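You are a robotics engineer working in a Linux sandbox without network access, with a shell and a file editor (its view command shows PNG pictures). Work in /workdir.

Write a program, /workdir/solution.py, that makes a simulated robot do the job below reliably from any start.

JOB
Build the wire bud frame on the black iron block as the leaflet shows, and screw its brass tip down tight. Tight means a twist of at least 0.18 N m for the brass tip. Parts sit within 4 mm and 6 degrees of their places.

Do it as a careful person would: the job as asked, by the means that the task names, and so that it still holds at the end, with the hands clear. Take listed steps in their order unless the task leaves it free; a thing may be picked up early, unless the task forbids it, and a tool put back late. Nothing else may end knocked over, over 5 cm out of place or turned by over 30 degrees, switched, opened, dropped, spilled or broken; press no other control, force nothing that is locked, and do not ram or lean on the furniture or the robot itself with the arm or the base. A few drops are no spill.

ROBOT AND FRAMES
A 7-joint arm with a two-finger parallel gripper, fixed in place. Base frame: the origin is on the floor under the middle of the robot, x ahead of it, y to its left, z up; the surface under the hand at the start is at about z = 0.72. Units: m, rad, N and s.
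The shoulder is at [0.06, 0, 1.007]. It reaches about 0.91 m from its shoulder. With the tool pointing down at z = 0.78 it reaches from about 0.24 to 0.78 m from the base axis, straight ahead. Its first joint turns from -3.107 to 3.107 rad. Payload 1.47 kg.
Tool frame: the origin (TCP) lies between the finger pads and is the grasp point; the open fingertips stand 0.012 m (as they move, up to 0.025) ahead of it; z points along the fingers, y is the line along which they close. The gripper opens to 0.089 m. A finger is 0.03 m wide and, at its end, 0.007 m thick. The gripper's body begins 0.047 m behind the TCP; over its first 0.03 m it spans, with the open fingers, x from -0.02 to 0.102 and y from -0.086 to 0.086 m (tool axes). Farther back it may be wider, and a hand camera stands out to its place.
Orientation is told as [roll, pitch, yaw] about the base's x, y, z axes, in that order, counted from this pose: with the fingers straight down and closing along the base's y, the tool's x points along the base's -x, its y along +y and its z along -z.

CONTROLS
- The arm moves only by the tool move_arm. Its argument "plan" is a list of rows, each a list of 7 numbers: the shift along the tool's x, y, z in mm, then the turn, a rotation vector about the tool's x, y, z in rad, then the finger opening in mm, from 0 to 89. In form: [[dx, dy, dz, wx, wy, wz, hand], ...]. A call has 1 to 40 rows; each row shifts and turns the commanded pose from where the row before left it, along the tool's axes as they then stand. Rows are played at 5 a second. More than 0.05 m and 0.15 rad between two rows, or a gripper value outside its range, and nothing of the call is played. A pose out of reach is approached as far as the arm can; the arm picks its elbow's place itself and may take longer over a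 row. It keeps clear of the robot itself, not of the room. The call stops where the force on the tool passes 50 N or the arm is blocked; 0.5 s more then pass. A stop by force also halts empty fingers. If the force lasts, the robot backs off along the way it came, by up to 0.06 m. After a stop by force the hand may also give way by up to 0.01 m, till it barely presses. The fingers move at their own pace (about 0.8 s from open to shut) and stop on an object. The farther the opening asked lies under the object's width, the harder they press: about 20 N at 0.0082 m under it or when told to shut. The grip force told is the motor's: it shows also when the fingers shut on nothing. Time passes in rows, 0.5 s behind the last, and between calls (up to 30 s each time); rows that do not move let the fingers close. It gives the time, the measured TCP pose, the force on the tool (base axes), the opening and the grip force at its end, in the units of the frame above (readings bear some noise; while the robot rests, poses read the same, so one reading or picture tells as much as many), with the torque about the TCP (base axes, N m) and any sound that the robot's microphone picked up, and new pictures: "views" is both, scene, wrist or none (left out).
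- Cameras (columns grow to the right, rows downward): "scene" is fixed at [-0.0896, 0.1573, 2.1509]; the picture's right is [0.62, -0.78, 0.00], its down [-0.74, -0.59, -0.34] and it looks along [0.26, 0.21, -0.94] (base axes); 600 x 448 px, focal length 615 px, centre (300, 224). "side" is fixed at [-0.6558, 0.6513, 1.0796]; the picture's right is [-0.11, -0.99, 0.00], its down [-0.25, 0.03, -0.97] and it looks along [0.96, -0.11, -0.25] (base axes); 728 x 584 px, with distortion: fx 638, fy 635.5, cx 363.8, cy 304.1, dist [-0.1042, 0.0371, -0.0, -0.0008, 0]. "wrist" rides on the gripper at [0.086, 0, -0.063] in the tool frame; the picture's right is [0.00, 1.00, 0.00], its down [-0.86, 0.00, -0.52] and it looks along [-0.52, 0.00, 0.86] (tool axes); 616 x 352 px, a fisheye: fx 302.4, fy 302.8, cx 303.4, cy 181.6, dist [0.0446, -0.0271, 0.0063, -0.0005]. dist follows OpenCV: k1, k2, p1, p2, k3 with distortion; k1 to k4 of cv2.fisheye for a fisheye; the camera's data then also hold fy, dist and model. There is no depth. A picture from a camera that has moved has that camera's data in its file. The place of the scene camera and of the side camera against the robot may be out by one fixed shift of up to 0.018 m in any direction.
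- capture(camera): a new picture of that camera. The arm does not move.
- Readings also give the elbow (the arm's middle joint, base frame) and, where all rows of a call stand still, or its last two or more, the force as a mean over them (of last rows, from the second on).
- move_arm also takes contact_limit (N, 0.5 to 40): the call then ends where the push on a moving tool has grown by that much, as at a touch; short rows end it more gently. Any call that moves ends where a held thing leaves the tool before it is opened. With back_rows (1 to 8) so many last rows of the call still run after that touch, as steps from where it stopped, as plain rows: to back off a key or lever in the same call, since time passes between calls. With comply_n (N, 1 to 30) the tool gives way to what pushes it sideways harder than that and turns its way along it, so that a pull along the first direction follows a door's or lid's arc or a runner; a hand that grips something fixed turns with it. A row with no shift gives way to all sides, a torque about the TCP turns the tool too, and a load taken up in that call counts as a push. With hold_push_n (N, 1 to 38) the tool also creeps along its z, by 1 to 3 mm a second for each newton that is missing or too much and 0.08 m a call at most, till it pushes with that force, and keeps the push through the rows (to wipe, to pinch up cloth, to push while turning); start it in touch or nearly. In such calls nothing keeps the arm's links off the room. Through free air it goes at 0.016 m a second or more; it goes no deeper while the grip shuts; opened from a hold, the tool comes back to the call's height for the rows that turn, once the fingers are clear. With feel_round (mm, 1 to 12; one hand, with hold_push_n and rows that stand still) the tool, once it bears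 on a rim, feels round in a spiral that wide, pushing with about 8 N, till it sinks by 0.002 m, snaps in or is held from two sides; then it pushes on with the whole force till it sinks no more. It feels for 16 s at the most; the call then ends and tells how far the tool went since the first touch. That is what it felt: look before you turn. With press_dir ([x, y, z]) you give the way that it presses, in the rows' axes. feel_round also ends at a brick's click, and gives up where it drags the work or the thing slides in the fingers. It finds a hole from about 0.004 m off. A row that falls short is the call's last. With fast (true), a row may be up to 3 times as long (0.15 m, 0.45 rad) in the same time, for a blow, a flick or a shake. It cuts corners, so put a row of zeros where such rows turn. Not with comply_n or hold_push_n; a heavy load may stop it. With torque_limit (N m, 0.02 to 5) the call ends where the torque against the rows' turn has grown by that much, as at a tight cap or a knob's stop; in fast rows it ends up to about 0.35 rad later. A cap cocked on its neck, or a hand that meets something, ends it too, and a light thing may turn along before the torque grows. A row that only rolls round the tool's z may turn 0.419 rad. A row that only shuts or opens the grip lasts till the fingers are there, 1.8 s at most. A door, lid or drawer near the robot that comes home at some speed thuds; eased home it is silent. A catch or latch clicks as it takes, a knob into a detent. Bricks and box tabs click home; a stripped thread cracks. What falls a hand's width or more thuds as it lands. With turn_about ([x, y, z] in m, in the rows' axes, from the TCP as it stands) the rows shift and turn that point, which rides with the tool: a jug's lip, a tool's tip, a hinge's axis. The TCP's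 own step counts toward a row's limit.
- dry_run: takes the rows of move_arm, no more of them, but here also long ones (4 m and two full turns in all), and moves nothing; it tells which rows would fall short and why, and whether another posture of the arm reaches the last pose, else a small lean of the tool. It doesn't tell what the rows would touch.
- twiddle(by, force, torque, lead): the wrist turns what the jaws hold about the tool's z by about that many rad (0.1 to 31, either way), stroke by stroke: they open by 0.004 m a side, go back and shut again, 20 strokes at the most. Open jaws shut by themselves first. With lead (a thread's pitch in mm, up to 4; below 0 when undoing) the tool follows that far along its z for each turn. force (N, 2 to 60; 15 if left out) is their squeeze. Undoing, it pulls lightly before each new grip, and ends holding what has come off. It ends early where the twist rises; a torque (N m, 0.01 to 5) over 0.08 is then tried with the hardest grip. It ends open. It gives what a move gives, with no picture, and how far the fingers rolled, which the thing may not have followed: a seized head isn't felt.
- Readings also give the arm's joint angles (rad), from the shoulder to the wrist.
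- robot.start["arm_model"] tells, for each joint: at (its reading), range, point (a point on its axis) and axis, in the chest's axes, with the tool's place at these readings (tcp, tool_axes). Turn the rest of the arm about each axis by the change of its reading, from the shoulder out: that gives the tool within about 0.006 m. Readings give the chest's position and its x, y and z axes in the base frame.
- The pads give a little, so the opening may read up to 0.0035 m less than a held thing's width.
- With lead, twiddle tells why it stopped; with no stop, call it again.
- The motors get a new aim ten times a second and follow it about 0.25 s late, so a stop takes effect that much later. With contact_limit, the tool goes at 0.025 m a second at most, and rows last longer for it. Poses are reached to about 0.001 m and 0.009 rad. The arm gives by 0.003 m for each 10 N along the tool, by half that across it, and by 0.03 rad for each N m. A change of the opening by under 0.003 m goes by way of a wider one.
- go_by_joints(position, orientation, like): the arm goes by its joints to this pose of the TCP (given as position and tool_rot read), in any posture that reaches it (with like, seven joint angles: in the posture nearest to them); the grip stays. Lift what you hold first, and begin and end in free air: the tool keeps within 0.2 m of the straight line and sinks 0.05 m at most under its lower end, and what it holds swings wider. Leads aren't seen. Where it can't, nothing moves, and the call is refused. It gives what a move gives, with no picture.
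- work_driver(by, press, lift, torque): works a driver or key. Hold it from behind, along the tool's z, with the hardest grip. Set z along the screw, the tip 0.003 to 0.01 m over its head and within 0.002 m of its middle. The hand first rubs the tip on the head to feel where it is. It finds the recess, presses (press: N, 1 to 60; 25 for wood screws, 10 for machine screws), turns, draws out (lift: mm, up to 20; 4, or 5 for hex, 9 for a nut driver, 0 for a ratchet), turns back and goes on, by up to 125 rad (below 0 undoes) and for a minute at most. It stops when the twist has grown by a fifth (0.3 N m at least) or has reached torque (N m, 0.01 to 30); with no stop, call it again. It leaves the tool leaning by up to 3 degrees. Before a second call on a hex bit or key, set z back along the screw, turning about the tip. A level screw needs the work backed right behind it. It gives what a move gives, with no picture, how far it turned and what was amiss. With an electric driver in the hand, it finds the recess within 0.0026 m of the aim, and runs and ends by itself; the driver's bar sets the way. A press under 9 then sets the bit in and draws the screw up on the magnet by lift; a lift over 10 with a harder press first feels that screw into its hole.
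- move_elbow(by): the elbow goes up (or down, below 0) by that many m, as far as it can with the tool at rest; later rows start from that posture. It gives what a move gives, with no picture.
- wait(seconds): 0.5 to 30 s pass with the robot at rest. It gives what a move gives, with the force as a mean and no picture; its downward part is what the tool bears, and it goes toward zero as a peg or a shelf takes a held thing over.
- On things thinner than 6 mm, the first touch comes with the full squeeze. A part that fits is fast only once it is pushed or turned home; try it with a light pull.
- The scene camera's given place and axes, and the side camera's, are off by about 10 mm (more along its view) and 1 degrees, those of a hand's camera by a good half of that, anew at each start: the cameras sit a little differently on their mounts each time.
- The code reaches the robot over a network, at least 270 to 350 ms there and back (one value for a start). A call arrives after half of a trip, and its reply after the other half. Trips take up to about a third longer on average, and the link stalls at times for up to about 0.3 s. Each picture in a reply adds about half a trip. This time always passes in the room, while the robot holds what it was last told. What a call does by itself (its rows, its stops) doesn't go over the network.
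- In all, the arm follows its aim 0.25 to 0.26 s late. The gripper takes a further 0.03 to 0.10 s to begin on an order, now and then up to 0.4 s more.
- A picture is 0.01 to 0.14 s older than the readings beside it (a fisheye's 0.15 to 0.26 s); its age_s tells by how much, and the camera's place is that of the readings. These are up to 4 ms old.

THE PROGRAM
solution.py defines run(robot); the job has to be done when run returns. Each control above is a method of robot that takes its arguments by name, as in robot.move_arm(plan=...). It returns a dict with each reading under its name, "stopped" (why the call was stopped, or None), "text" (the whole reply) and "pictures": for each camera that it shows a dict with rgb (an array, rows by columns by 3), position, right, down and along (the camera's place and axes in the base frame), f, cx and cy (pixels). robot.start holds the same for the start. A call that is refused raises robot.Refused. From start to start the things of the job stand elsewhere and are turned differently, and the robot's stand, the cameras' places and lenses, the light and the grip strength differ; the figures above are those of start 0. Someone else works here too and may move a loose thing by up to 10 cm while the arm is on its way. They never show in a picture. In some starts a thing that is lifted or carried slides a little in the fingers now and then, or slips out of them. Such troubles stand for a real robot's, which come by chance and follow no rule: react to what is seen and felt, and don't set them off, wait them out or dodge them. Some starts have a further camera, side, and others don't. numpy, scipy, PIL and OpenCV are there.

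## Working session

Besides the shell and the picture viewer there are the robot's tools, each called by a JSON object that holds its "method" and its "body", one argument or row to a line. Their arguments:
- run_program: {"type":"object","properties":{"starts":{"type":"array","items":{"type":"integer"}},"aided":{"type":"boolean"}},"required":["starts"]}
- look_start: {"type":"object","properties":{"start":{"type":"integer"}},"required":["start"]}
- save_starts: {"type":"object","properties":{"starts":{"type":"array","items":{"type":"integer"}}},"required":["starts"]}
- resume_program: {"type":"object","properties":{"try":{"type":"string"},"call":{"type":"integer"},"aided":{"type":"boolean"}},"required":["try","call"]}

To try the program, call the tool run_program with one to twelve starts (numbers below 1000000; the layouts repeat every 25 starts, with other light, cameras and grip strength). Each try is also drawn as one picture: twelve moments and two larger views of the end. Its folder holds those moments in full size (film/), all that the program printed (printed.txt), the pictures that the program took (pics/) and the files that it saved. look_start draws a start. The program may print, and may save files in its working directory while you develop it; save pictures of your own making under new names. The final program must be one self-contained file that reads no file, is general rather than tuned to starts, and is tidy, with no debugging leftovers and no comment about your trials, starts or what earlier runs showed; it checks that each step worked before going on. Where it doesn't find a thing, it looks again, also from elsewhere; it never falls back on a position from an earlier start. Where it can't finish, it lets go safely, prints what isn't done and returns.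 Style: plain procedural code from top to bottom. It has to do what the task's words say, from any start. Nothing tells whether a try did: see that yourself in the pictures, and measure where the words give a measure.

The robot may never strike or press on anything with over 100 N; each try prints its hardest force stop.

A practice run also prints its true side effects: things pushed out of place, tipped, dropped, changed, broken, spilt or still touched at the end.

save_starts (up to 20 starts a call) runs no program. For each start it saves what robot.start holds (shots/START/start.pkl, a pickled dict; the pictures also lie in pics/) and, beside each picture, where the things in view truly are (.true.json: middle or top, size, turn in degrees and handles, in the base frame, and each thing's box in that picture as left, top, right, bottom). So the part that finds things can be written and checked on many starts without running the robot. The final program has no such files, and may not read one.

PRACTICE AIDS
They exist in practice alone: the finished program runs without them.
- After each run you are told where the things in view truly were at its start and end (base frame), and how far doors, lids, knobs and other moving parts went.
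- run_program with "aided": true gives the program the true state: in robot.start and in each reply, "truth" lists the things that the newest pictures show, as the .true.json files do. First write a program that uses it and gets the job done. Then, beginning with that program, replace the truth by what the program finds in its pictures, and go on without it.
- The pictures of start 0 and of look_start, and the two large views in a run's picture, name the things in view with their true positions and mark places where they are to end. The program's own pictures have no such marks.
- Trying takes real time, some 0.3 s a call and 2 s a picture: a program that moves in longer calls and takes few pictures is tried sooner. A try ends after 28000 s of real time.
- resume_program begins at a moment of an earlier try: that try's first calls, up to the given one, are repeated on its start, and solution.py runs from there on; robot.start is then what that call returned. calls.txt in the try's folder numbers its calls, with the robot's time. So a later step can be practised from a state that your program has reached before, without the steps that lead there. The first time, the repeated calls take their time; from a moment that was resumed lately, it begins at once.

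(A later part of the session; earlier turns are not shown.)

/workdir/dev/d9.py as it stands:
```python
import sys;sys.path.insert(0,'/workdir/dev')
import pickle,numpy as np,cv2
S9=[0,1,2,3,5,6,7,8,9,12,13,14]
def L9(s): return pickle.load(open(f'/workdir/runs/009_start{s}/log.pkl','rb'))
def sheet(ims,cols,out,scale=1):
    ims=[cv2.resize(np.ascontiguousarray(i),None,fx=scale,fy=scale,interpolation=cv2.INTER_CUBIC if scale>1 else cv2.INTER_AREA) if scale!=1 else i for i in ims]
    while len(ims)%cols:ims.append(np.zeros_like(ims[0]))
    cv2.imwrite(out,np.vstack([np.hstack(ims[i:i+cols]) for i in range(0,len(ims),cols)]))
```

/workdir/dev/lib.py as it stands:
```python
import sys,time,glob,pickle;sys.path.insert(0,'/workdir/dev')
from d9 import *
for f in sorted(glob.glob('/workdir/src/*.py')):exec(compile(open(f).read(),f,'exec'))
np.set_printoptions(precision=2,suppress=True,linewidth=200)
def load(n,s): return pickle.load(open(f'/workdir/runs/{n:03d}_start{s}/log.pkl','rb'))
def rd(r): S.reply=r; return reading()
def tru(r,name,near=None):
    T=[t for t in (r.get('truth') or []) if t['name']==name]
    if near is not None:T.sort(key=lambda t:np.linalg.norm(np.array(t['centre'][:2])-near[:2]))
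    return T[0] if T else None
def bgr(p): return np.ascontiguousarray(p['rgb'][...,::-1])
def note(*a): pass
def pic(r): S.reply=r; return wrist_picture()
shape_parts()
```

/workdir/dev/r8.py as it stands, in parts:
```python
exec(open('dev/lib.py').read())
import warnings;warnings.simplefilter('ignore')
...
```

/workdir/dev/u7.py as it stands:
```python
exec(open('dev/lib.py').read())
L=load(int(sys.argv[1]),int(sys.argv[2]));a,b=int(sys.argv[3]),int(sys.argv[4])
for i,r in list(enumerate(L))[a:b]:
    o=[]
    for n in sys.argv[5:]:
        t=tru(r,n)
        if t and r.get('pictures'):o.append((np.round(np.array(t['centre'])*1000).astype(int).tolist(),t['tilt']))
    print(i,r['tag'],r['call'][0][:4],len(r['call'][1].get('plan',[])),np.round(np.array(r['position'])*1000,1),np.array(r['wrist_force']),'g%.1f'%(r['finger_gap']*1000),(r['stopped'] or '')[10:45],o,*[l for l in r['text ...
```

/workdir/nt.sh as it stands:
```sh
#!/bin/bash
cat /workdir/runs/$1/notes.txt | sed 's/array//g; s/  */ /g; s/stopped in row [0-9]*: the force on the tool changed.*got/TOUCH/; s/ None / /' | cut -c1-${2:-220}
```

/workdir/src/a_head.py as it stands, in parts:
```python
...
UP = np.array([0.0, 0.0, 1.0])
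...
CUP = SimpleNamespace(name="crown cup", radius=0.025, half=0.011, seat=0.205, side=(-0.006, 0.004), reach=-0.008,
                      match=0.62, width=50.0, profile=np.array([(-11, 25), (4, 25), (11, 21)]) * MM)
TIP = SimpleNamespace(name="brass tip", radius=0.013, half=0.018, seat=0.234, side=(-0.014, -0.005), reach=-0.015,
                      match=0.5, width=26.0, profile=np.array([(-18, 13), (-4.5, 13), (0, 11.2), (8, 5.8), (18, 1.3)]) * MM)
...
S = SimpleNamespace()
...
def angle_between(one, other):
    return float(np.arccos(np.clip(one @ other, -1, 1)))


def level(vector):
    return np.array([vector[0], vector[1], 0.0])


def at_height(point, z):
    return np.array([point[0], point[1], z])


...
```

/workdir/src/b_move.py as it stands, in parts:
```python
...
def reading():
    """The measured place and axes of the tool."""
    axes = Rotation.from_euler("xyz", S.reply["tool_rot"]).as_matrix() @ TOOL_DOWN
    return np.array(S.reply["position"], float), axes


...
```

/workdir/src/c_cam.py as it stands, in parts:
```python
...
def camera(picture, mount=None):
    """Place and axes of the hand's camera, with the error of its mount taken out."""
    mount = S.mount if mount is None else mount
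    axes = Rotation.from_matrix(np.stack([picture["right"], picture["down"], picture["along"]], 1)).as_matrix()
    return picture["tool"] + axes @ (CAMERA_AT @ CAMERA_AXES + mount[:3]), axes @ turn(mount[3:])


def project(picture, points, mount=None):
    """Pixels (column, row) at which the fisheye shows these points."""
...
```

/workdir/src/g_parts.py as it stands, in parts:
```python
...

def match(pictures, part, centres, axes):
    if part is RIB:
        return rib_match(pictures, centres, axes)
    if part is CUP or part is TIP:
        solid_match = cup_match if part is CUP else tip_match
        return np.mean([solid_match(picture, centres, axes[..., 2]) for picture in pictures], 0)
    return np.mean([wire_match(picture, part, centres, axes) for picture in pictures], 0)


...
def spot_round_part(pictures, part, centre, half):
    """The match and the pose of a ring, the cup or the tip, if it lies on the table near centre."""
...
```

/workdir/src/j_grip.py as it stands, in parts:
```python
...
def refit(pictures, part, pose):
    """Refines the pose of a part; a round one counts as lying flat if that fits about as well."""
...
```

```bash
cd /workdir; ./nt.sh 025_start116 170 | grep -v -e '\] look' -e '\] prong' -e '\] depth' | tail -48
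```

```text
[184|511] setting small hoop 5.721 [483.06 447.27 915.59] roll 1.201
[185|515] held small hoop 0.573 0.573 moved [0.86 0.49 1.3 ] [-0.13 -5.96 -0.11] 76.900
[191|527] lowered small hoop [1. 0.49 1.48] True 76.900
[196|538] onframe small hoop 0.697 [ 2.05 -2.21 -0.75] 5.721
[198|548] onframe small hoop 0.680 [ 2.47 -1.95 1.52] 5.558
[198|548] plan small hoop 77.000 cost 3.528 2.252 gap [153.14] lean 0.700 0.722 roll -1.173
[200|555] refit small hoop 0.633 0.315 tilt 6.809 [ -2.37 3.44 164.15]
[200|555] hover small hoop 0.8439523 [485.41 445.54 917.28] [0.05 0.11 0.99]
[200|555] plan small hoop 77.000 cost 3.265 2.252 gap [152.36] lean 0.700 0.708 roll -1.211
[201|561] refit small hoop 0.629 0.293 tilt 8.576 [ -3.54 0.98 164.47]
[201|561] hover small hoop 0.7479943 [485.01 445.87 917.61] [0.08 0.12 0.99]
[201|561] plan small hoop 77.000 cost 3.291 2.252 gap [151.58] lean 0.700 0.687 roll -1.167
[204|572] shut 75.900 [ 0. -0.3 0.3] [ 0.5 -0.75 -0.31]
[205|575] held small hoop 0.585 0.585 moved [-2.04 -0. 3.1 ] [0.01 3.37 0.01] 75.900
[205|575] setting small hoop 3.916 [483.06 447.27 915.59] roll -1.156
[206|579] held small hoop 0.652 0.558 moved [-3.16 -0.06 11.37] [-0.2 30.59 -0.14] 75.900
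[209|588] lowered small hoop [-0.73 0. -1.1 ] False 64.800
[209|588] LOST small hoop chest axes: [[1.0, 0.0, 0.0], [0.0, 1.0, 0.0], [0.0, 0.0, 1. [0.4901, 0.4443, 0.9404]
[212|595] onframe small hoop 0.554 [-13.15 14.91 7.86] 4.189
[214|606] stereo small hoop 0.429 [484.44 446.39 739.59] [440.66 503.93 752.91] [ 0.01 -0.05 1. ]
[215|612] search small hoop 0.571 [374.06 501.88 744.87]
[217|621] stereo small hoop 0.317 [374.06 501.88 744.87] [409.76 484.46 742.52] [ 0.36 -0.42 0.83]
[218|626] search small hoop 0.503 [524.65 530.32 750.66]
[219|634] search small hoop 0.489 [549.08 571.3 742.61]
[220|639] search small hoop 0.478 [402.36 437.49 751.81]
[221|647] search small hoop 0.529 [510.41 384.51 753.21]
[222|653] search small hoop 0.552 [364.5 449.15 737.25]
[224|664] stereo small hoop 0.364 [364.5 449.15 737.25] [410.53 487.15 753.81] [ 0.01 -0.07 1. ]
[225|672] search small hoop 0.423 [554.15 458.35 747.51]
[226|677] search small hoop 0.356 [451.06 535.26 740.51]
[227|683] search small hoop 0.272 [1004.16 288.09 750.51]
[228|690] search small hoop 0.403 [1029.69 224.54 735.66]
[229|698] search small hoop 0.455 [ 113.8 1066.97 745.42]
[230|703] search small hoop 0.591 [376.77 505.38 741.94]
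[232|711] stereo small hoop 0.320 [376.77 505.38 741.94] [414.6 483.92 752.81] [ 0.04 -0.02 1. ]
[233|715] search small hoop 0.429 [531.82 591.65 737.51]
[234|724] search small hoop 0.439 [544.54 573.83 744. ]
[235|728] search small hoop 0.445 [414.42 436.92 737.74]
[236|736] search small hoop 0.559 [509.95 389.2 755.14]
[238|748] stereo small hoop 0.380 [509.95 389.2 755.14] [425.02 422.74 750.71] [-0.18 -0.1 0.98]
[239|752] search small hoop 0.551 [364.48 449.15 739.32]
[241|763] stereo small hoop 0.333 [364.48 449.15 739.32] [415.3 477.94 746.84] [-0.28 0.21 0.94]
[242|771] search small hoop 0.447 [ 23.8 959.76 745.57]
[243|776] search small hoop 0.406 [455.7 538.44 730.56]
[244|782] search small hoop 0.340 [1001.41 284.06 735.89]
[245|789] search small hoop 0.413 [1029.92 225.09 738.11]
[246|798] search small hoop 0.481 [ 120.72 1071.07 746.28]
[246|798] UNFINISHED the small hoop was not found
```

```bash
cd /workdir && ./nt.sh 025_start102 170 | grep -n 'crown' | head -40;  ./nt.sh 025_start102 170 | tail -12
```

```text
62:[140|336] search crown cup 0.969 [ 526.18 -594.96 733.5 ]
63:[142|345] stereo crown cup 0.955 [ 526.18 -594.96 733.5 ] [ 523.95 -596.36 731.18] [-0.04 0.04 1. ]
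64:[142|345] refit crown cup 0.955 0.949 tilt 3.271 [0.09 0.8 0.45]
129:[227|638] stereo crown cup 0.951 [ 523.86 -597.16 739.77] [ 524.38 -596.48 731.44] [-0.04 0.05 1. ]
130:[227|638] refit crown cup 0.951 0.945 tilt 3.743 [ 0.38 -0.68 0.64]
131:[227|638] plan crown cup 50.000 cost 3.961 3.215 gap [3.03] lean 0.200 0.200 roll -0.294
132:[231|652] refit crown cup 0.927 0.925 tilt 1.799 [-0.09 0.14 0.51]
133:[231|652] hover crown cup 0.890 [ 523.87 -597.26 730.87] [0. 0. 1.]
134:[231|652] plan crown cup 50.000 cost 3.318 3.215 gap [3.1] lean 0.200 0.200 roll -0.292
135:[232|657] refit crown cup 0.761 0.755 tilt 2.173 [ 0.24 -0.47 1.14]
136:[232|657] hover crown cup 0.256 [ 523.29 -596.66 730.84] [0. 0. 1.]
137:[235|669] stereo crown cup 0.952 [ 523.29 -596.66 739.77] [ 524.26 -596.29 731.37] [-0.04 0.05 1. ]
138:[235|669] refit crown cup 0.952 0.947 tilt 3.489 [0.04 0.66 0.62]
139:[235|669] plan crown cup 50.000 cost 3.975 3.215 gap [2.97] lean 0.200 0.200 roll -0.293
140:[237|679] refit crown cup 0.928 0.925 tilt 3.926 [-0.14 0.24 0.77]
141:[237|679] hover crown cup 0.882 [ 524.05 -597.06 730.8 ] [0. 0. 1.]
142:[237|679] plan crown cup 50.000 cost 3.317 3.215 gap [3.03] lean 0.200 0.200 roll -0.293
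143:[238|683] refit crown cup 0.761 0.756 tilt 1.920 [ 0.41 -0.32 0.98]
144:[238|683] hover crown cup 0.259 [ 523.06 -596.59 730.81] [0. 0. 1.]
145:[241|695] stereo crown cup 0.953 [ 523.06 -596.59 739.77] [ 524.02 -596.62 730.9 ] [-0.01 -0.04 1. ]
146:[241|695] refit crown cup 0.953 0.950 tilt 2.699 [0.04 0.43 0.14]
147:[241|695] plan crown cup 50.000 cost 3.972 3.215 gap [2.99] lean 0.200 0.200 roll -0.293
148:[243|704] refit crown cup 0.928 0.927 tilt 1.465 [0.16 0.07 0.41]
149:[243|704] hover crown cup 0.886 [ 523.54 -597.12 730.79] [0. 0. 1.]
150:[243|704] plan crown cup 50.000 cost 3.309 3.215 gap [3.02] lean 0.200 0.200 roll -0.292
151:[244|708] refit crown cup 0.778 0.775 tilt 2.086 [-0.05 0.2 0.17]
152:[244|708] hover crown cup 0.325 [ 522.84 -597.09 730.84] [0. 0. 1.]
153:[247|722] stereo crown cup 0.949 [ 522.84 -597.09 739.77] [ 524.08 -596.71 730.91] [-0.01 -0.05 1. ]
154:[247|722] refit crown cup 0.949 0.945 tilt 2.677 [-0.02 0.39 0.15]
155:[247|722] plan crown cup 50.000 cost 3.976 3.215 gap [3.] lean 0.200 0.200 roll -0.293
156:[250|735] refit crown cup 0.926 0.924 tilt 2.000 [0. 0.13 0.24]
157:[250|735] hover crown cup 0.884 [ 523.77 -597.02 730.78] [0. 0. 1.]
158:[250|735] plan crown cup 50.000 cost 3.311 3.215 gap [3.01] lean 0.200 0.200 roll -0.292
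159:[251|739] refit crown cup 0.761 0.758 tilt 1.969 [-0.03 0.01 0.33]
160:[251|739] hover crown cup 0.261 [ 523.71 -596.8 730.81] [0. 0. 1.]
161:[254|752] stereo crown cup 0.950 [ 523.71 -596.8 739.77] [ 524.07 -596.44 731.42] [-0.01 -0.07 1. ]
162:[254|752] refit crown cup 0.950 0.944 tilt 3.876 [-0.01 0.51 0.65]
163:[254|752] plan crown cup 50.000 cost 3.972 3.215 gap [3.01] lean 0.200 0.200 roll -0.293
164:[256|763] refit crown cup 0.926 0.923 tilt 2.010 [-0.55 0.19 0.77]
165:[256|763] hover crown cup 0.881 [ 523.91 -596.93 730.78] [0. 0. 1.]
[256|763] plan crown cup 50.000 cost 3.311 3.215 gap [3.01] lean 0.200 0.200 roll -0.293
[257|768] refit crown cup 0.769 0.765 tilt 1.653 [ 0.35 -0.22 0.71]
[257|768] hover crown cup 0.301 [ 522.89 -596.67 730.78] [0. 0. 1.]
[260|781] stereo crown cup 0.950 [ 522.89 -596.67 739.77] [ 524.15 -596.58 731.58] [-0.04 0.05 1. ]
[260|781] refit crown cup 0.950 0.943 tilt 3.781 [0.09 0.43 0.78]
[260|781] plan crown cup 50.000 cost 3.973 3.215 gap [3.03] lean 0.200 0.200 roll -0.293
[262|790] refit crown cup 0.931 0.924 tilt 3.716 [0.05 0.26 0.98]
[262|790] hover crown cup 0.887 [ 523.72 -597.05 730.81] [0. 0. 1.]
[262|790] plan crown cup 50.000 cost 3.310 3.215 gap [3.04] lean 0.200 0.200 roll -0.292
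[263|795] refit crown cup 0.766 0.758 tilt 2.917 [ 0.44 -0.42 1.4 ]
[263|795] hover crown cup 0.267 [ 522.99 -596.7 730.88] [0. 0. 1.]
[263|795] UNFINISHED the crown cup could not be gripped
```

```bash
cd /workdir && ./nt.sh 025_start116 170 | grep -A14 -m1 'plan small hoop' ; python3 dev/u7.py 25 116 184 212 "small twisted hoop" "iron block"
```

```text
[175|484] plan small hoop 77.000 cost 0.488 0.116 gap [4.27] lean 0.500 0.500 roll 0.410
[179|494] refit small hoop 0.820 0.819 tilt 0.605 [ 0. -0. 0.26]
[179|494] hover small hoop 0.85212517 [193.26 696.66 743.17] [0. 0. 1.]
[179|494] plan small hoop 77.000 cost 0.239 0.116 gap [4.37] lean 0.500 0.500 roll 0.410
[180|499] refit small hoop 0.833 0.832 tilt 0.734 [-0.05 -0. 0.31]
[180|499] hover small hoop 0.87586915 [193.17 696.83 743.17] [0. 0. 1.]
[180|499] plan small hoop 77.000 cost 0.239 0.116 gap [4.36] lean 0.500 0.500 roll 0.410
[183|506] shut 76.900 [-0.2 0.3 0.3] [-0.15 0.05 -0.03]
[184|511] held small hoop 0.606 0.606 moved [0.18 0.39 1.48] [ 0.2 -3.52 0.11] 76.900
[184|511] setting small hoop 5.721 [483.06 447.27 915.59] roll 1.201
[185|515] held small hoop 0.573 0.573 moved [0.86 0.49 1.3 ] [-0.13 -5.96 -0.11] 76.900
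[191|527] lowered small hoop [1. 0.49 1.48] True 76.900
[196|538] onframe small hoop 0.697 [ 2.05 -2.21 -0.75] 5.721
[198|548] onframe small hoop 0.680 [ 2.47 -1.95 1.52] 5.558
[198|548] plan small hoop 77.000 cost 3.528 2.252 gap [153.14] lean 0.700 0.722 roll -1.173
184 bring move 9 [ 481.   446.9 1017.8] [-0.2  0.4 -0.4] g76.9  [([481, 448, 1007], 4), ([483, 448, 848], 0)]
185 lower move 4 [484.1 442.2 998. ] [-0.4  0.1  0. ] g76.9  []
186 lower move 2 [484.5 443.8 998.5] [-0.4  0.2  0.2] g76.9  []
187 lower move 2 [483.3 443.8 998.5] [ 0.3 -0.3 -0.6] g76.9  []
188 lower move 2 [484.8 444.  998.9] [ 1.1  0.7 -0.3] g76.9  []
189 lower move 2 [483.6 445.1 998.9] [-0.2  0.3 -0.3] g76.9  []
190 lower move 2 [484.9 444.  929.7] [ 0.  -0.3 -0.4] g76.9  row 2: the force on the tool chang [([484, 446, 920], 4), ([483, 448, 848], 0)]
191 release move 3 [485.  444.1 930. ] [0.1 0.8 0.2] g88.6  []
192 release move 2 [489.3 435.3 957.5] [-0.7 -0.1  0.6] g88.6  []
193 release move 2 [ 488.2  434.8 1017. ] [-0.2 -0.1 -0.3] g88.6  []
194 check move 9 [ 465.4  485.2 1076.4] [-0.3 -0.2  0.5] g88.6  [([484, 447, 916], 0), ([483, 448, 848], 0)]
195 check move 17 [ 523.2  433.5 1076.7] [ 0.6  1.2 -0.5] g88.6  [([484, 447, 916], 0), ([483, 448, 848], 0)]
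196 check move 17 [ 465.6  485.9 1076.2] [-0.3  0.2  0.1] g9.5  [([484, 447, 916], 0), ([483, 448, 848], 0)]
197 check move 17 [ 522.   432.3 1077.4] [-1.  -0.7 -0.8] g9.5  [([484, 447, 916], 0), ([483, 448, 848], 0)]
198 hover move 6 [ 482.   448.1 1057.1] [-0.8 -0.1  1. ] g88.7  []
199 hover move 4 [ 482.   448.1 1057. ] [ 0.4  0.  -0.7] g88.7  [([484, 447, 916], 0), ([483, 448, 848], 0)]
200 hover move 5 [482.8 448.4 979.6] [ 1.5  0.3 -0.7] g88.7  [([484, 447, 916], 0), ([483, 448, 848], 0)]
201 reach move 1 [482.6 448.1 964.5] [-0.4  0.9 -0.1] g88.7  []
202 reach move 1 [483.  448.1 929. ] [-0.4 -0.2  0.3] g88.7  []
203 shut move 3 [483.  448.1 929.1] [ 0.  -0.3  0.3] g75.9  [([484, 445, 916], 0), ([483, 448, 848], 0)]
204 carry move 10 [ 482.5  449.6 1035.8] [-0.1  0.2 -0.4] g75.9  [([484, 447, 1023], 0), ([483, 448, 848], 0)]
205 bring move 6 [ 481.1  448.8 1020.4] [-0.4 -0.1 -0.4] g75.9  [([483, 448, 1007], 9), ([483, 448, 848], 0)]
206 lower move 8 [ 490.5  442.9 1011.3] [0.3 0.3 0. ] g75.9  []
207 lower move 2 [ 490.4  443.9 1011.2] [ 0.6 -0.4  0. ] g75.9  []
208 lower move 2 [490.1 444.3 940.4] [ 0.  -0.3 -0.4] g64.8  [([482, 445, 916], 0), ([483, 448, 848], 0)]
209 lower move 2 [490.  444.2 944.5] [-0.5 -0.4  0.9] g64.8  row 1: the held thing left the too []
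210 check move 19 [ 478.1  472.7 1044.6] [ 0.1  0.9 -1.6] g9.7  row 12: the held thing left the to [([465, 465, 916], 0), ([466, 465, 848], 0)]
211 check move 11 [ 523.2  431.9 1076.2] [ 0.2  0.2 -0.4] g9.7  [([465, 465, 916], 0), ([466, 465, 848], 0)]
```

```bash
cd /workdir && cat > dev/v1.py <<'EOF'
exec(open('dev/lib.py').read())
# usage: run start idx...
L=load(int(sys.argv[1]),int(sys.argv[2]))
ims=[]
for i in map(int,sys.argv[3:]):
    j=i
    while not (L[j].get('pictures') or {}).get('wrist'): j-=1
    im=bgr(L[j]['pictures']['wrist']).copy(); cv2.putText(im,f"{j} {L[j]['tag']}",(5,15),0,0.5,(0,255,255),1); ims.append(im)
sheet(ims,2,'/tmp/v1.png')
EOF
python3 dev/v1.py 25 102 230 231
```

```text
(no output)
```

View /tmp/v1.png

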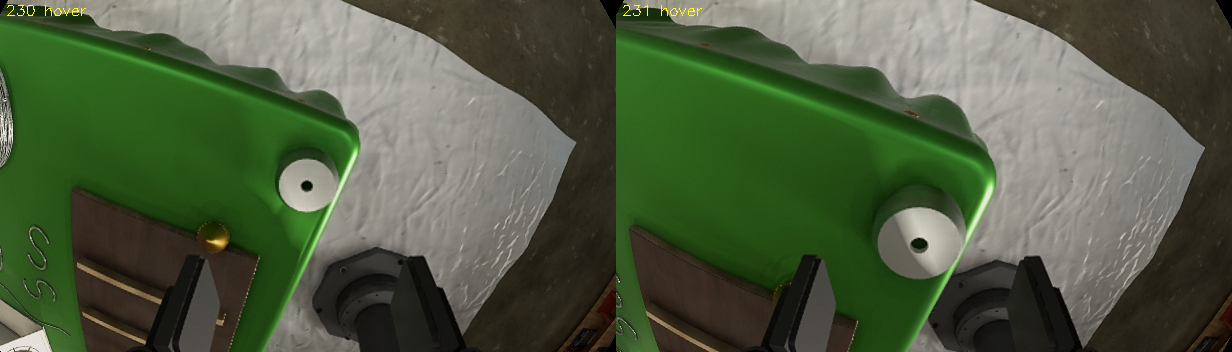

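```bash
cd /workdir && ./nt.sh 025_start100 150 | awk '/stereo brass tip/{c++} c>=2' | grep -v -e 'refit' -e '\] plan' -e '\] stud' -e '\] hover'| head -60
```

```text
[224|611] stereo brass tip 0.774 [415.34 170. 739.95] [415.37 170.09 741.57] [-0.25 -0.23 0.94]
[230|635] shut 25.800 [-0.1 0.4 0.3] [-0.21 -1.27 1.49]
[231|640] setting brass tip 112.389 [285.07 505.26 983.95] roll 2.200
[231|640] setting brass tip 3.184 [433. 391.91 746.95] roll -0.025
[233|646] putdown 0.001 [ 0.78 -0.79 0.13]
[238|659] stereo brass tip 0.755 [433.78 391.12 739.95] [433.81 391.85 746.27] [-0.01 -0.02 1. ]
[245|682] shut 25.800 [-0.4 -0.2 -0.4] [-0.81 -2.15 -0.42]
[246|686] setting brass tip 115.981 [285.07 505.26 983.95] roll 2.200
[246|686] setting brass tip 3.585 [514.58 232.95 746.95] roll -1.521
[248|692] putdown 0.000 [ 1.58 1.36 -0.37]
[253|705] stereo brass tip 0.794 [516.16 234.31 739.95] [514.95 234.55 747.32] [-0.07 -0.01 1. ]
[261|730] shut 25.800 [ 0.3 0.6 -0.2] [ 0.92 -0.93 0.27]
[262|735] setting brass tip 115.336 [285.07 505.26 983.95] roll 2.200
[262|735] setting brass tip 3.225 [514.58 232.95 746.95] roll -0.735
[264|741] putdown -0.002 [ 2.62 -0.45 -0.08]
[269|754] stereo brass tip 0.765 [517.2 232.5 739.95] [515.44 233.15 746.88] [-0.05 0.04 1. ]
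[276|778] shut 25.700 [ 0. -0.3 0.1] [ 0.26 0.33 -1. ]
[277|782] setting brass tip 115.895 [285.07 505.26 983.95] roll 2.200
[277|782] setting brass tip 3.823 [514.58 232.95 746.95] roll -1.783
[279|789] putdown 0.000 [ 0.99 1.89 -0.3 ]
[284|801] stereo brass tip 0.785 [515.57 234.84 739.95] [515.12 235.66 746.53] [0.03 0.02 1. ]
[291|827] shut 25.500 [-0.1 0.2 -1.2] [ 1.34 -0.36 0.47]
[292|831] setting brass tip 115.012 [285.07 505.26 983.95] roll 2.200
[292|831] setting brass tip 3.225 [514.58 232.95 746.95] roll -0.735
[294|838] putdown -0.003 [-0.92 -1.91 -0.17]
[299|851] stereo brass tip 0.776 [513.65 231.04 739.95] [513.2 231.6 746.37] [-0.01 -0.03 1. ]
[306|875] shut 25.400 [0.8 0.4 0.4] [-0.77 -0.16 -1.06]
[307|880] setting brass tip 115.895 [285.07 505.26 983.95] roll 2.200
[307|880] setting brass tip 3.852 [514.58 232.95 746.95] roll -1.783
[309|887] putdown -0.000 [ 2.22 -1.09 -0.24]
[314|899] stereo brass tip 0.764 [516.79 231.86 739.95] [515.49 232.05 747.06] [-0.08 0. 1. ]
[321|923] shut 25.800 [ 0.2 -0.4 0.4] [-0.31 -1.06 1.57]
[322|927] setting brass tip 112.806 [285.07 505.26 983.95] roll 2.200
[322|927] setting brass tip 3.226 [514.58 232.95 746.95] roll -0.735
[324|934] putdown -0.002 [-0.08 -1.17 0.03]
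[329|948] stereo brass tip 0.778 [514.49 231.78 739.95] [513.4 232.65 747.11] [-0.06 0.01 1. ]
[337|974] shut 25.600 [ 0.5 -0.2 0.3] [ 0.26 -2.51 2.45]
[338|979] setting brass tip 110.509 [285.07 505.26 983.95] roll 2.200
[338|979] setting brass tip 3.538 [514.58 232.95 746.95] roll -1.783
[340|986] putdown 0.000 [ 0.25 0.88 -0.24]
[343|990] UNFINISHED the brass tip is not in its place
```

```bash
cd /workdir && ./nt.sh 025_start112 150 | awk '/stereo brass tip/{c++} c>=2' | grep -v -e '\] plan' -e '\] stud' -e '\] hover'| head -60
```

```text
[236|662] stereo brass tip 0.853 [ 906.92 -135.35 739.54] [ 905.87 -134.49 737.56] [-0.05 0.06 1. ]
[236|662] refit brass tip 0.853 0.832 tilt 4.741 [-0.6 0.21 -0.09]
[239|678] refit brass tip 0.842 0.833 tilt 5.449 [-0.5 0.91 0.22]
[240|682] refit brass tip 0.828 0.820 tilt 2.306 [-0.03 -0.02 0.8 ]
[243|689] shut 25.700 [0. 0.6 0.7] [-1.96 -0.27 1.81]
[244|693] LOST brass tip stopped in row 17: the held thing left the tool; the command [0.8167, 0.0018, 1.0409]
[247|704] stereo brass tip 0.717 [827.15 -2.91 739.54] [ 815.86 -140.25 730.34] [-0.41 0.91 -0.08]
[247|704] refit brass tip 0.717 0.707 tilt 94.742 [ -2.71 3.81 -15.56]
[250|716] refit brass tip 0.677 0.626 tilt 18.615 [-2.36 1.14 -4.44]
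[251|720] refit brass tip 0.590 0.555 tilt 20.377 [-2.9 1.43 -4.31]
[254|726] shut 32.000 [-0.4 0.2 -0.9] [1.62 0.78 2.81]
[258|739] stereo brass tip 0.772 [ 815.63 -142.72 739.54] [ 822.81 -150.31 730.6 ] [-0.36 -0.9 -0.24]
[258|739] refit brass tip 0.772 0.516 tilt 104.572 [-3.49 -5.99 -7.18]
[260|753] refit brass tip 0.753 0.470 tilt 103.096 [-3.14 -6. -7.26]
[261|757] refit brass tip 0.757 0.411 tilt 103.669 [-3.1 -6. -6.64]
[263|762] touch [ 0.46 -1.06 20.95] [ 0.3 -0.8 2.4]
[264|764] MISSED [ 0.66 0.04 21.55] None
[267|774] stereo brass tip 0.758 [ 822.84 -150.42 739.54] [ 822.19 -150.19 731.03] [-0.42 -0.86 -0.3 ]
[267|774] refit brass tip 0.758 0.513 tilt 107.139 [-4.61 -5.98 -7.06]
[269|785] refit brass tip 0.781 0.512 tilt 108.792 [-4.9 -6. -6.8]
[273|795] refit brass tip 0.782 0.434 tilt 109.275 [-1.85 -2.35 -6.55]
[276|802] touch [-1.38 0.48 0.04] [ 0.4 -0.5 -0.1]
[278|805] shut 25.700 [ 0.7 -0.2 0.1] [-1.28 0.38 2.14]
[279|810] setting brass tip 113.343 [571.45 297.78 983.54] roll 2.200
[279|810] setting brass tip 0.381 [424.28 465.87 741.54] roll -0.122
[281|818] putdown -1.501 [ 1.83 -0.06 1.21]
[286|830] stereo brass tip 0.555 [426.11 465.82 739.54] [425.92 468.48 738.87] [-0.75 -0.5 -0.43]
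[286|830] refit brass tip 0.555 0.365 tilt 115.475 [-5.08 -5.53 -8.17]
[290|848] refit brass tip 0.495 0.332 tilt 115.729 [-4.63 -5.27 -7.73]
[291|853] refit brass tip 0.435 0.228 tilt 122.410 [-2.62 -0.33 -7.7 ]
[294|865] stereo brass tip 0.540 [425.96 468.21 739.54] [425.98 468.37 738.98] [-0.74 -0.51 -0.43]
[294|865] refit brass tip 0.541 0.373 tilt 115.927 [-5.38 -5.37 -8.08]
[297|881] refit brass tip 0.509 0.267 tilt 116.267 [-2.61 -1.43 -7.16]
[298|885] refit brass tip 0.479 0.239 tilt 123.234 [-2.04 -2.81 -6.25]
[301|894] shut 26.100 [-0.3 -0.1 -0.3] [-0.26 1.47 -1.36]
[302|898] setting brass tip 115.698 [571.45 297.78 983.54] roll 2.200
[302|898] setting brass tip 2.056 [716.92 180. 741.54] roll 0.256
[304|906] putdown -1.107 [ 1.05 -2.84 7.04]
[309|918] stereo brass tip 0.447 [717.96 177.15 739.54] [711.74 173.79 750.68] [-0.09 -0.32 0.94]
[310|928] search brass tip 0.562 [710.31 170.49 740.78]
[312|940] stereo brass tip 0.415 [710.31 170.49 740.78] [711.79 173.84 750.93] [-0.07 -0.35 0.93]
[313|948] search brass tip 0.606 [707.49 181.1 742.58]
[315|958] stereo brass tip 0.439 [707.49 181.1 742.58] [712. 173.74 750.8 ] [-0.06 -0.34 0.94]
[316|967] search brass tip 0.557 [704.8 176.84 739.76]
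[318|978] stereo brass tip 0.412 [704.8 176.84 739.76] [711.92 174.15 750.62] [-0.09 -0.32 0.94]
[319|987] search brass tip 0.604 [706.49 181.42 740.95]
[321|999] stereo brass tip 0.407 [706.49 181.42 740.95] [711.91 173.9 750.86] [-0.1 -0.36 0.93]
[322|1012] search brass tip 0.450 [711.3 169.95 740.83]
[323|1018] search brass tip 0.546 [723.22 171.95 738.93]
[325|1030] stereo brass tip 0.450 [723.22 171.95 738.93] [711.84 173.49 750.6 ] [-0.07 -0.33 0.94]
[326|1038] search brass tip 0.243 [865.94 11.66 739.62]
[327|1047] search brass tip 0.268 [842.95 296.12 739.81]
[328|1058] search brass tip 0.734 [719.13 615.44 739.24]
[330|1070] stereo brass tip 0.000 [719.13 615.44 739.24] None
[331|1073] search brass tip 0.428 [271.19 538.05 744.97]
[332|1079] search brass tip 0.359 [366.75 418.09 744.85]
[333|1087] search brass tip 0.525 [708.47 181.78 743.27]
[335|1099] stereo brass tip 0.399 [708.47 181.78 743.27] [712.15 173.91 750.59] [-0.08 -0.31 0.95]
[336|1108] search brass tip 0.600 [707.34 180.75 741.79]
[338|1118] stereo brass tip 0.439 [707.34 180.75 741.79] [712.25 173.59 750.63] [-0.08 -0.32 0.94]
```

```bash
cd /workdir && python3 dev/u7.py 25 112 243 312 "brass tip" | grep '\[(\[' | cut -c1-150; python3 dev/v1.py 25 112 245 246 250 284 285 290 307 308
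```

```text
243 carry move 23 [ 816.7    1.8 1040.9] [0.6 1.8 1.8] g14.0  row 17: the held thing left the to [([817, -153, 730], 122)] heard: thud
245 stereo move 14 [ 795.3   67.  1016.9] [-0.6 -0.7 -1. ] g9.8  [([817, -153, 730], 122)]
246 stereo move 21 [ 754.8 -106.9 1016.5] [ 0.2 -0.6 -0.8] g9.8  [([817, -153, 730], 122)]
249 hover move 7 [ 819.3 -147.8  890.7] [0.3 0.  0.2] g48.1  [([817, -153, 730], 122)]
250 hover move 8 [ 816.1 -144.1  799.1] [-0.3 -0.2 -0.9] g48.1  [([817, -153, 730], 122)]
253 shut move 3 [ 817.2 -144.   755.1] [-0.4  0.2 -0.9] g32.0  [([819, -151, 730], 121)]
256 stereo move 10 [ 725.9 -233.5 1017.3] [ 0.3  0.2 -0.6] g9.9  [([824, -150, 731], 108)]
257 stereo move 21 [ 795.7  -67.8 1017.6] [-0.2 -0.8  0.3] g9.9  [([824, -150, 731], 108)]
259 hover move 7 [ 820.2 -155.7  891. ] [ 0.1  0.3 -0.3] g47.9  [([824, -150, 731], 108)]
260 hover move 6 [ 815.7 -157.7  809.5] [-0.3  0.7  0.2] g47.9  [([824, -150, 731], 108)]
265 stereo move 10 [ 724.5 -240.4 1017.2] [ 0.1 -0.9 -0.3] g9.6  [([824, -150, 731], 108)]
266 stereo move 21 [ 796.5  -72.2 1017.9] [-0.2 -0.5 -0.3] g9.6  [([824, -150, 731], 108)]
268 hover move 7 [ 813.2 -152.4  888.7] [-1.4  1.2  0.3] g47.5  [([824, -150, 731], 108)]
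272 hover move 9 [ 822.3 -151.8  807. ] [-0.1  0.1 -0.2] g47.5  [([824, -150, 731], 108)]
277 shut move 3 [ 817.2 -154.2  753.6] [ 0.7 -0.2  0.1] g25.7  [([824, -150, 731], 108)]
278 carry move 22 [ 669.7  111.5 1044.8] [ 0.3 -0.6 -0.7] g25.7  [([676, 115, 1022], 108)]
279 bring move 21 [426.9 466.8 781.2] [-0.3  0.2 -0.5] g25.7  [([426, 466, 757], 89)]
284 stereo move 7 [ 434.3  537.6 1018.5] [ 0.2  0.8 -0.3] g9.2  [([426, 466, 742], 90)]
285 stereo move 21 [ 471.1  379.6 1016.7] [-0.4  0.2 -0.1] g9.2  [([426, 466, 742], 90)]
289 hover move 7 [417.1 464.5 887.7] [0.1 0.4 0.3] g48.4  [([426, 466, 742], 90)]
290 hover move 6 [419.4 461.5 805.6] [0.5 0.1 0.2] g48.4  [([426, 466, 742], 90)]
292 stereo move 12 [ 437.2  542.8 1017.2] [-0.5 -0.2  0.4] g10.4  [([426, 466, 742], 90)]
293 stereo move 21 [ 470.6  379.7 1018.2] [0.2 0.1 1.1] g10.4  [([426, 466, 742], 90)]
296 hover move 7 [419.7 462.  886.6] [ 0.  -0.2  0.3] g48.2  [([426, 466, 742], 90)]
297 hover move 6 [420.  462.6 807.7] [-0.2  0.2 -0.2] g48.2  [([426, 466, 742], 90)]
300 shut move 3 [420.4 461.5 754.8] [-0.3 -0.1 -0.3] g26.1  [([426, 466, 742], 90)]
301 carry move 14 [ 429.5  452.1 1039. ] [-0.3 -0.2 -0.8] g26.1  [([435, 457, 1026], 90)]
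302 bring move 20 [718.6 179.4 774.6] [ 0.2 -0.1 -0.3] g26.1  [([718, 179, 760], 57)]
307 stereo move 8 [ 704.9  248.4 1016.8] [ 0.6  0.1 -0.4] g9.9  [([703, 171, 740], 108)]
308 stereo move 21 [ 718.6   70.5 1018.4] [0.1 0.7 0.8] g9.9  [([703, 171, 740], 108)]
309 search move 15 [ 728.3  179.9 1028.8] [-0.4  0.2 -0.6] g9.9  [([703, 171, 740], 108)]
310 stereo move 9 [ 708.3  240.8 1016.6] [-0.4  0.1 -0.3] g9.9  [([703, 171, 740], 108)]
311 stereo move 21 [ 717.7   70.4 1019.7] [-0.3 -0.3  0. ] g9.9  [([703, 171, 740], 108)]
```

View /tmp/v1.png

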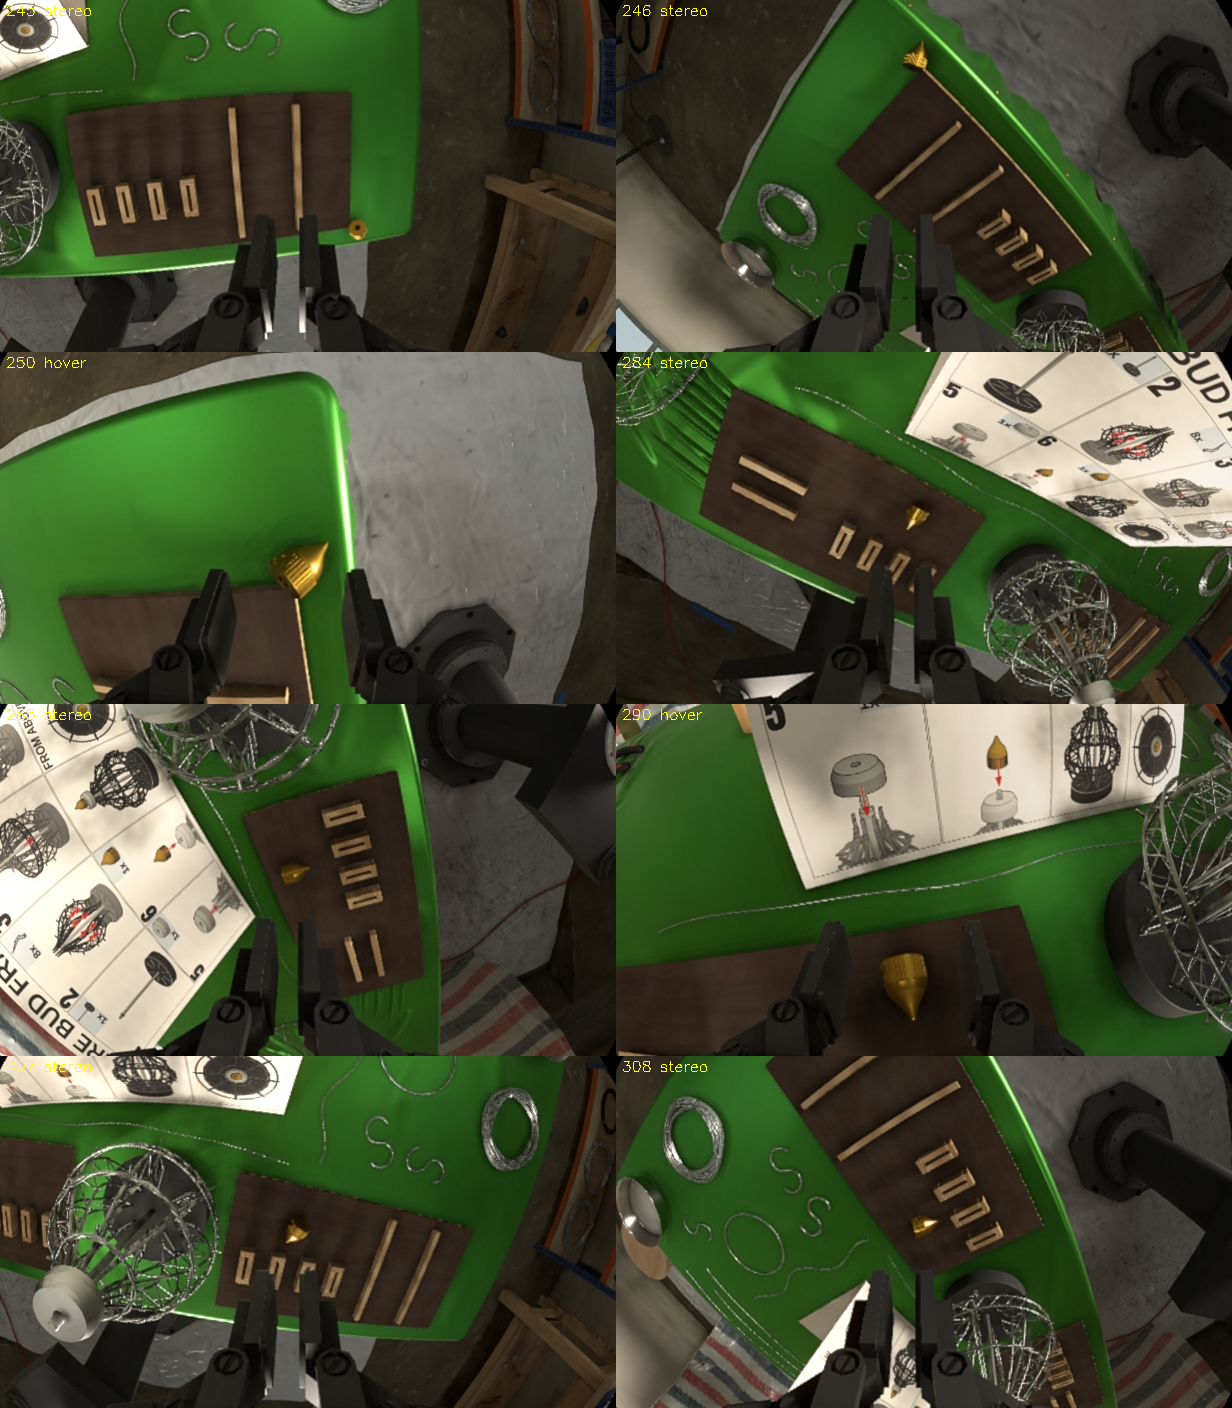

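```bash
cd /workdir && cat > dev/v2.py <<'EOF'
exec(open('dev/lib.py').read())
L=load(25,112)
ims=[]
for i in (245,246,250,284,285,290,307,308):
    r=L[i]; S.__dict__.update(r['state']); p=pic(r); t=tru(r,'brass tip'); c=np.array(t['centre'])
    u=project(p,c).astype(int); h=int(28*0.3/np.linalg.norm(camera(p)[0]-c))
    im=np.pad(bgr(p),((60,60),(60,60),(0,0)))[u[1]+60-h:u[1]+60+h,u[0]+60-h:u[0]+60+h]
    b=np.pad(p['brass'],60)[u[1]+60-h:u[1]+60+h,u[0]+60-h:u[0]+60+h]
    ims+= [cv2.resize(im,(160,160),interpolation=cv2.INTER_NEAREST),cv2.resize(cv2.cvtColor((b*255).astype(np.uint8),cv2.COLOR_GRAY2BGR),(160,160),interpolation=cv2.INTER_NEAREST)]
    print(i,t, p['rgb'][u[1],u[0]],p['rgb'][u[1]-h,u[0]-h])
sheet(ims,8,'/tmp/v1.png')
EOF
python3 dev/v2.py | cut -c1-330
```

```text
245 {'name': 'brass tip', 'centre': [0.817, -0.153, 0.73], 'size': [0.026, 0.026, 0.036], 'yaw': 107.0, 'tilt': 122, 'foot_top_z': [0.707, 0.754]} [129  93  30] [56 41 32]
246 {'name': 'brass tip', 'centre': [0.817, -0.153, 0.73], 'size': [0.026, 0.026, 0.036], 'yaw': 107.0, 'tilt': 122, 'foot_top_z': [0.707, 0.754]} [113  81  13] [37 82 24]
250 {'name': 'brass tip', 'centre': [0.817, -0.153, 0.73], 'size': [0.026, 0.026, 0.036], 'yaw': 107.0, 'tilt': 122, 'foot_top_z': [0.707, 0.754]} [127  97  27] [ 52 109  32]
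284 {'name': 'brass tip', 'centre': [0.426, 0.466, 0.742], 'size': [0.026, 0.026, 0.036], 'yaw': 135.0, 'tilt': 90, 'foot_top_z': [0.724, 0.76]} [226 186  85] [55 42 30]
285 {'name': 'brass tip', 'centre': [0.426, 0.466, 0.742], 'size': [0.026, 0.026, 0.036], 'yaw': 135.0, 'tilt': 90, 'foot_top_z': [0.724, 0.76]} [100  73  20] [47 34 24]
290 {'name': 'brass tip', 'centre': [0.426, 0.466, 0.742], 'size': [0.026, 0.026, 0.036], 'yaw': 135.0, 'tilt': 90, 'foot_top_z': [0.724, 0.76]} [77 53  8] [47 35 26]
307 {'name': 'brass tip', 'centre': [0.703, 0.171, 0.74], 'size': [0.026, 0.026, 0.036], 'yaw': 100.0, 'tilt': 108, 'foot_top_z': [0.717, 0.763]} [131  94  31] [49 38 29]
308 {'name': 'brass tip', 'centre': [0.703, 0.171, 0.74], 'size': [0.026, 0.026, 0.036], 'yaw': 100.0, 'tilt': 108, 'foot_top_z': [0.717, 0.763]} [255 254 196] [38 28 19]
```

View /tmp/v1.png

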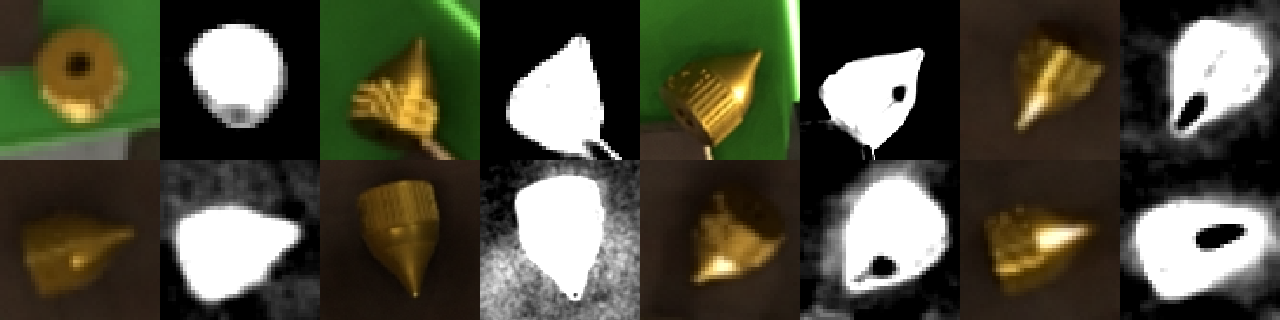

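```bash
cd /workdir && cat > dev/mkset.py <<'EOF'
exec(open('dev/lib.py').read())
import os
out={'brass tip':[], 'crown cup':[]}
for d in sorted(glob.glob('runs/0[12][0-9]_start*')):
    n=int(d[5:8])
    if n<19 or not os.path.exists(d+'/log.pkl'): continue
    L=pickle.load(open(d+'/log.pkl','rb'))
    P=[(i,r) for i,r in enumerate(L) if (r.get('pictures') or {}).get('wrist') and r.get('truth') and 'state' in r and 'leaflet' in r['state']]
    for name in out:
        seen=[]
        for k in range(len(P)-1):
            (i,a),(j,b)=P[k],P[k+1]
            if a['tag']!='stereo' or b['tag']!='stereo' or j!=i+1: continue
            ta,tb=tru(a,name),tru(b,name)
            if not ta or not tb or ta['centre'][2]>0.78: continue
            c=np.array(ta['centre']); S.__dict__.update(a['state'])
            ok=True
            for r in (a,b):
                S.reply=r; p=dict(r['pictures']['wrist'],tool=reading()[0]); u=project(p,c)
                ok&= abs(u[0]-303)<150 and 40<u[1]<290
            key=(tuple(ta['centre']),ta['tilt'])
            if not ok or seen.count(key)>=1: continue
            seen.append(key)
            hv=[]
            for (m,r) in P[k+2:k+4]:
                if r['tag']=='hover' and np.linalg.norm(level(np.array(r['position'])-c))<0.04: hv.append(r)
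            strip=lambda r:{kk:r[kk] for kk in ('pictures','position','tool_rot','finger_gap','state')}
            out[name].append(dict(id=f"{d[5:]}:{i}",truth=ta,pair=[strip(a),strip(b)],hover=[strip(r) for r in hv]))
pickle.dump(out,open('dev/solids.pkl','wb'))
print({k:(len(v),sum(x['truth']['tilt']>30 for x in v),sum(len(x['hover']) for x in v)) for k,v in out.items()})
EOF
python3 dev/mkset.py; cat > dev/v3.py <<'EOF'
exec(open('dev/lib.py').read())
D=pickle.load(open('dev/solids.pkl','rb'))
part={'tip':TIP,'cup':CUP}[sys.argv[1]]
def one(x):
    S.__dict__.update(x['pair'][0]['state']); c=np.array(x['truth']['centre'])
    ps=[pic(r) for r in x['pair']]
    sc,pose=spot_round_part(ps,part,at_height(c,0.74)+[0.01,-0.008,0],part.radius+0.05)
    if pose is None: return x['id'],x['truth']['tilt'],0,99,99,99,99,[]
    pose=refit(ps,part,pose); e1=np.linalg.norm(pose[0]-c)*1000; t1=np.degrees(angle_between(pose[1][:,2],UP))-x['truth']['tilt']
    new=[]
    for r in x['hover']:
        ps.append(pic(r)); pose=refit(ps,part,pose); new.append(round(float(match(ps[-1:],part,pose[0][None],pose[1][None])[0]),2))
    return x['id'],x['truth']['tilt'],sc,e1,t1,np.linalg.norm(pose[0]-c)*1000,np.degrees(angle_between(pose[1][:,2],UP))-x['truth']['tilt'],new
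import multiprocessing as mp
cv2.setNumThreads(1)
with mp.Pool(2) as pool: R=pool.map(one,D[part.name])
for r in R:
    if r[1]>30 or r[2]<0.65 or r[5]>2.5 or abs(r[6])>7 or (r[7] and min(r[7])<0.5): print(r[0],r[1],'sc %.2f e %.1f t %.0f | e %.1f t %.0f'%r[2:7],r[7])
A=np.array([r[2:7] for r in R]);print('median',np.median(np.abs(A),0),'p90',np.percentile(np.abs(A),90,0), 'min score',A[:,0].min())
EOF
time python3 dev/v3.py tip
```

```text
{'brass tip': (78, 18, 104), 'crown cup': (24, 0, 2)}
019_start14:282 108 sc 0.27 e 46.1 t -7 | e 46.1 t -7 []
019_start6:146 89 sc 0.82 e 2.3 t -7 | e 2.3 t -7 []
019_start6:253 108 sc 0.74 e 1.5 t 1 | e 1.4 t 4 [0.77, 0.74]
019_start6:264 108 sc 0.74 e 1.3 t 5 | e 1.7 t 4 [0.62, 0.55]
019_start6:278 108 sc 0.75 e 1.3 t 2 | e 1.1 t 3 [0.73, 0.66]
019_start6:289 108 sc 0.71 e 0.9 t -2 | e 1.1 t 5 [0.77, 0.57]
019_start6:303 89 sc 0.72 e 1.5 t 2 | e 1.3 t 2 [0.71, 0.57]
022_start10:120 0 sc 0.67 e 0.5 t 0 | e 1.0 t 0 [0.38, 0.56]
023_start11:276 0 sc 0.81 e 0.4 t 0 | e 0.3 t 0 [0.74, 0.0]
023_start2:116 24 sc 0.66 e 3.7 t -3 | e 3.7 t -3 []
023_start8:210 0 sc 0.73 e 1.6 t 0 | e 1.5 t 0 [0.68, 0.0]
023_start8:216 0 sc 0.64 e 0.3 t 0 | e 0.5 t 0 [0.67, 0.64]
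025_start102:140 24 sc 0.68 e 2.8 t -7 | e 2.8 t -7 []
025_start106:142 89 sc 0.87 e 1.4 t -6 | e 1.4 t -6 []
025_start106:270 108 sc 0.48 e 3.4 t -1 | e 3.4 t -1 []
025_start106:315 108 sc 0.73 e 1.6 t -4 | e 1.1 t 2 [0.54, 0.62]
025_start106:331 89 sc 0.77 e 0.7 t -3 | e 0.2 t -1 [0.74, 0.73]
025_start112:245 122 sc 0.91 e 3.5 t -13 | e 2.4 t -9 [0.71, 0.76]
025_start112:256 108 sc 0.77 e 1.3 t -3 | e 1.2 t -4 [0.73, 0.77]
025_start112:284 90 sc 0.56 e 4.7 t 31 | e 2.1 t 31 [0.39, 0.3]
025_start112:307 108 sc 0.45 e 14.1 t -89 | e 14.1 t -89 []
025_start115:268 108 sc 0.88 e 1.1 t -15 | e 0.9 t -11 [0.71, 0.68]
025_start115:281 108 sc 0.83 e 1.4 t -1 | e 0.7 t 3 [0.74, 0.73]
025_start115:295 90 sc 0.84 e 2.1 t -6 | e 1.9 t -2 [0.74, 0.72]
median [0.77 1.06 0.   0.96 0.  ] p90 [0.89 2.43 6.59 1.98 5.78] min score 0.26529214424744274
real	4m37.781s
user	8m29.432s
sys	0m0.964s
```

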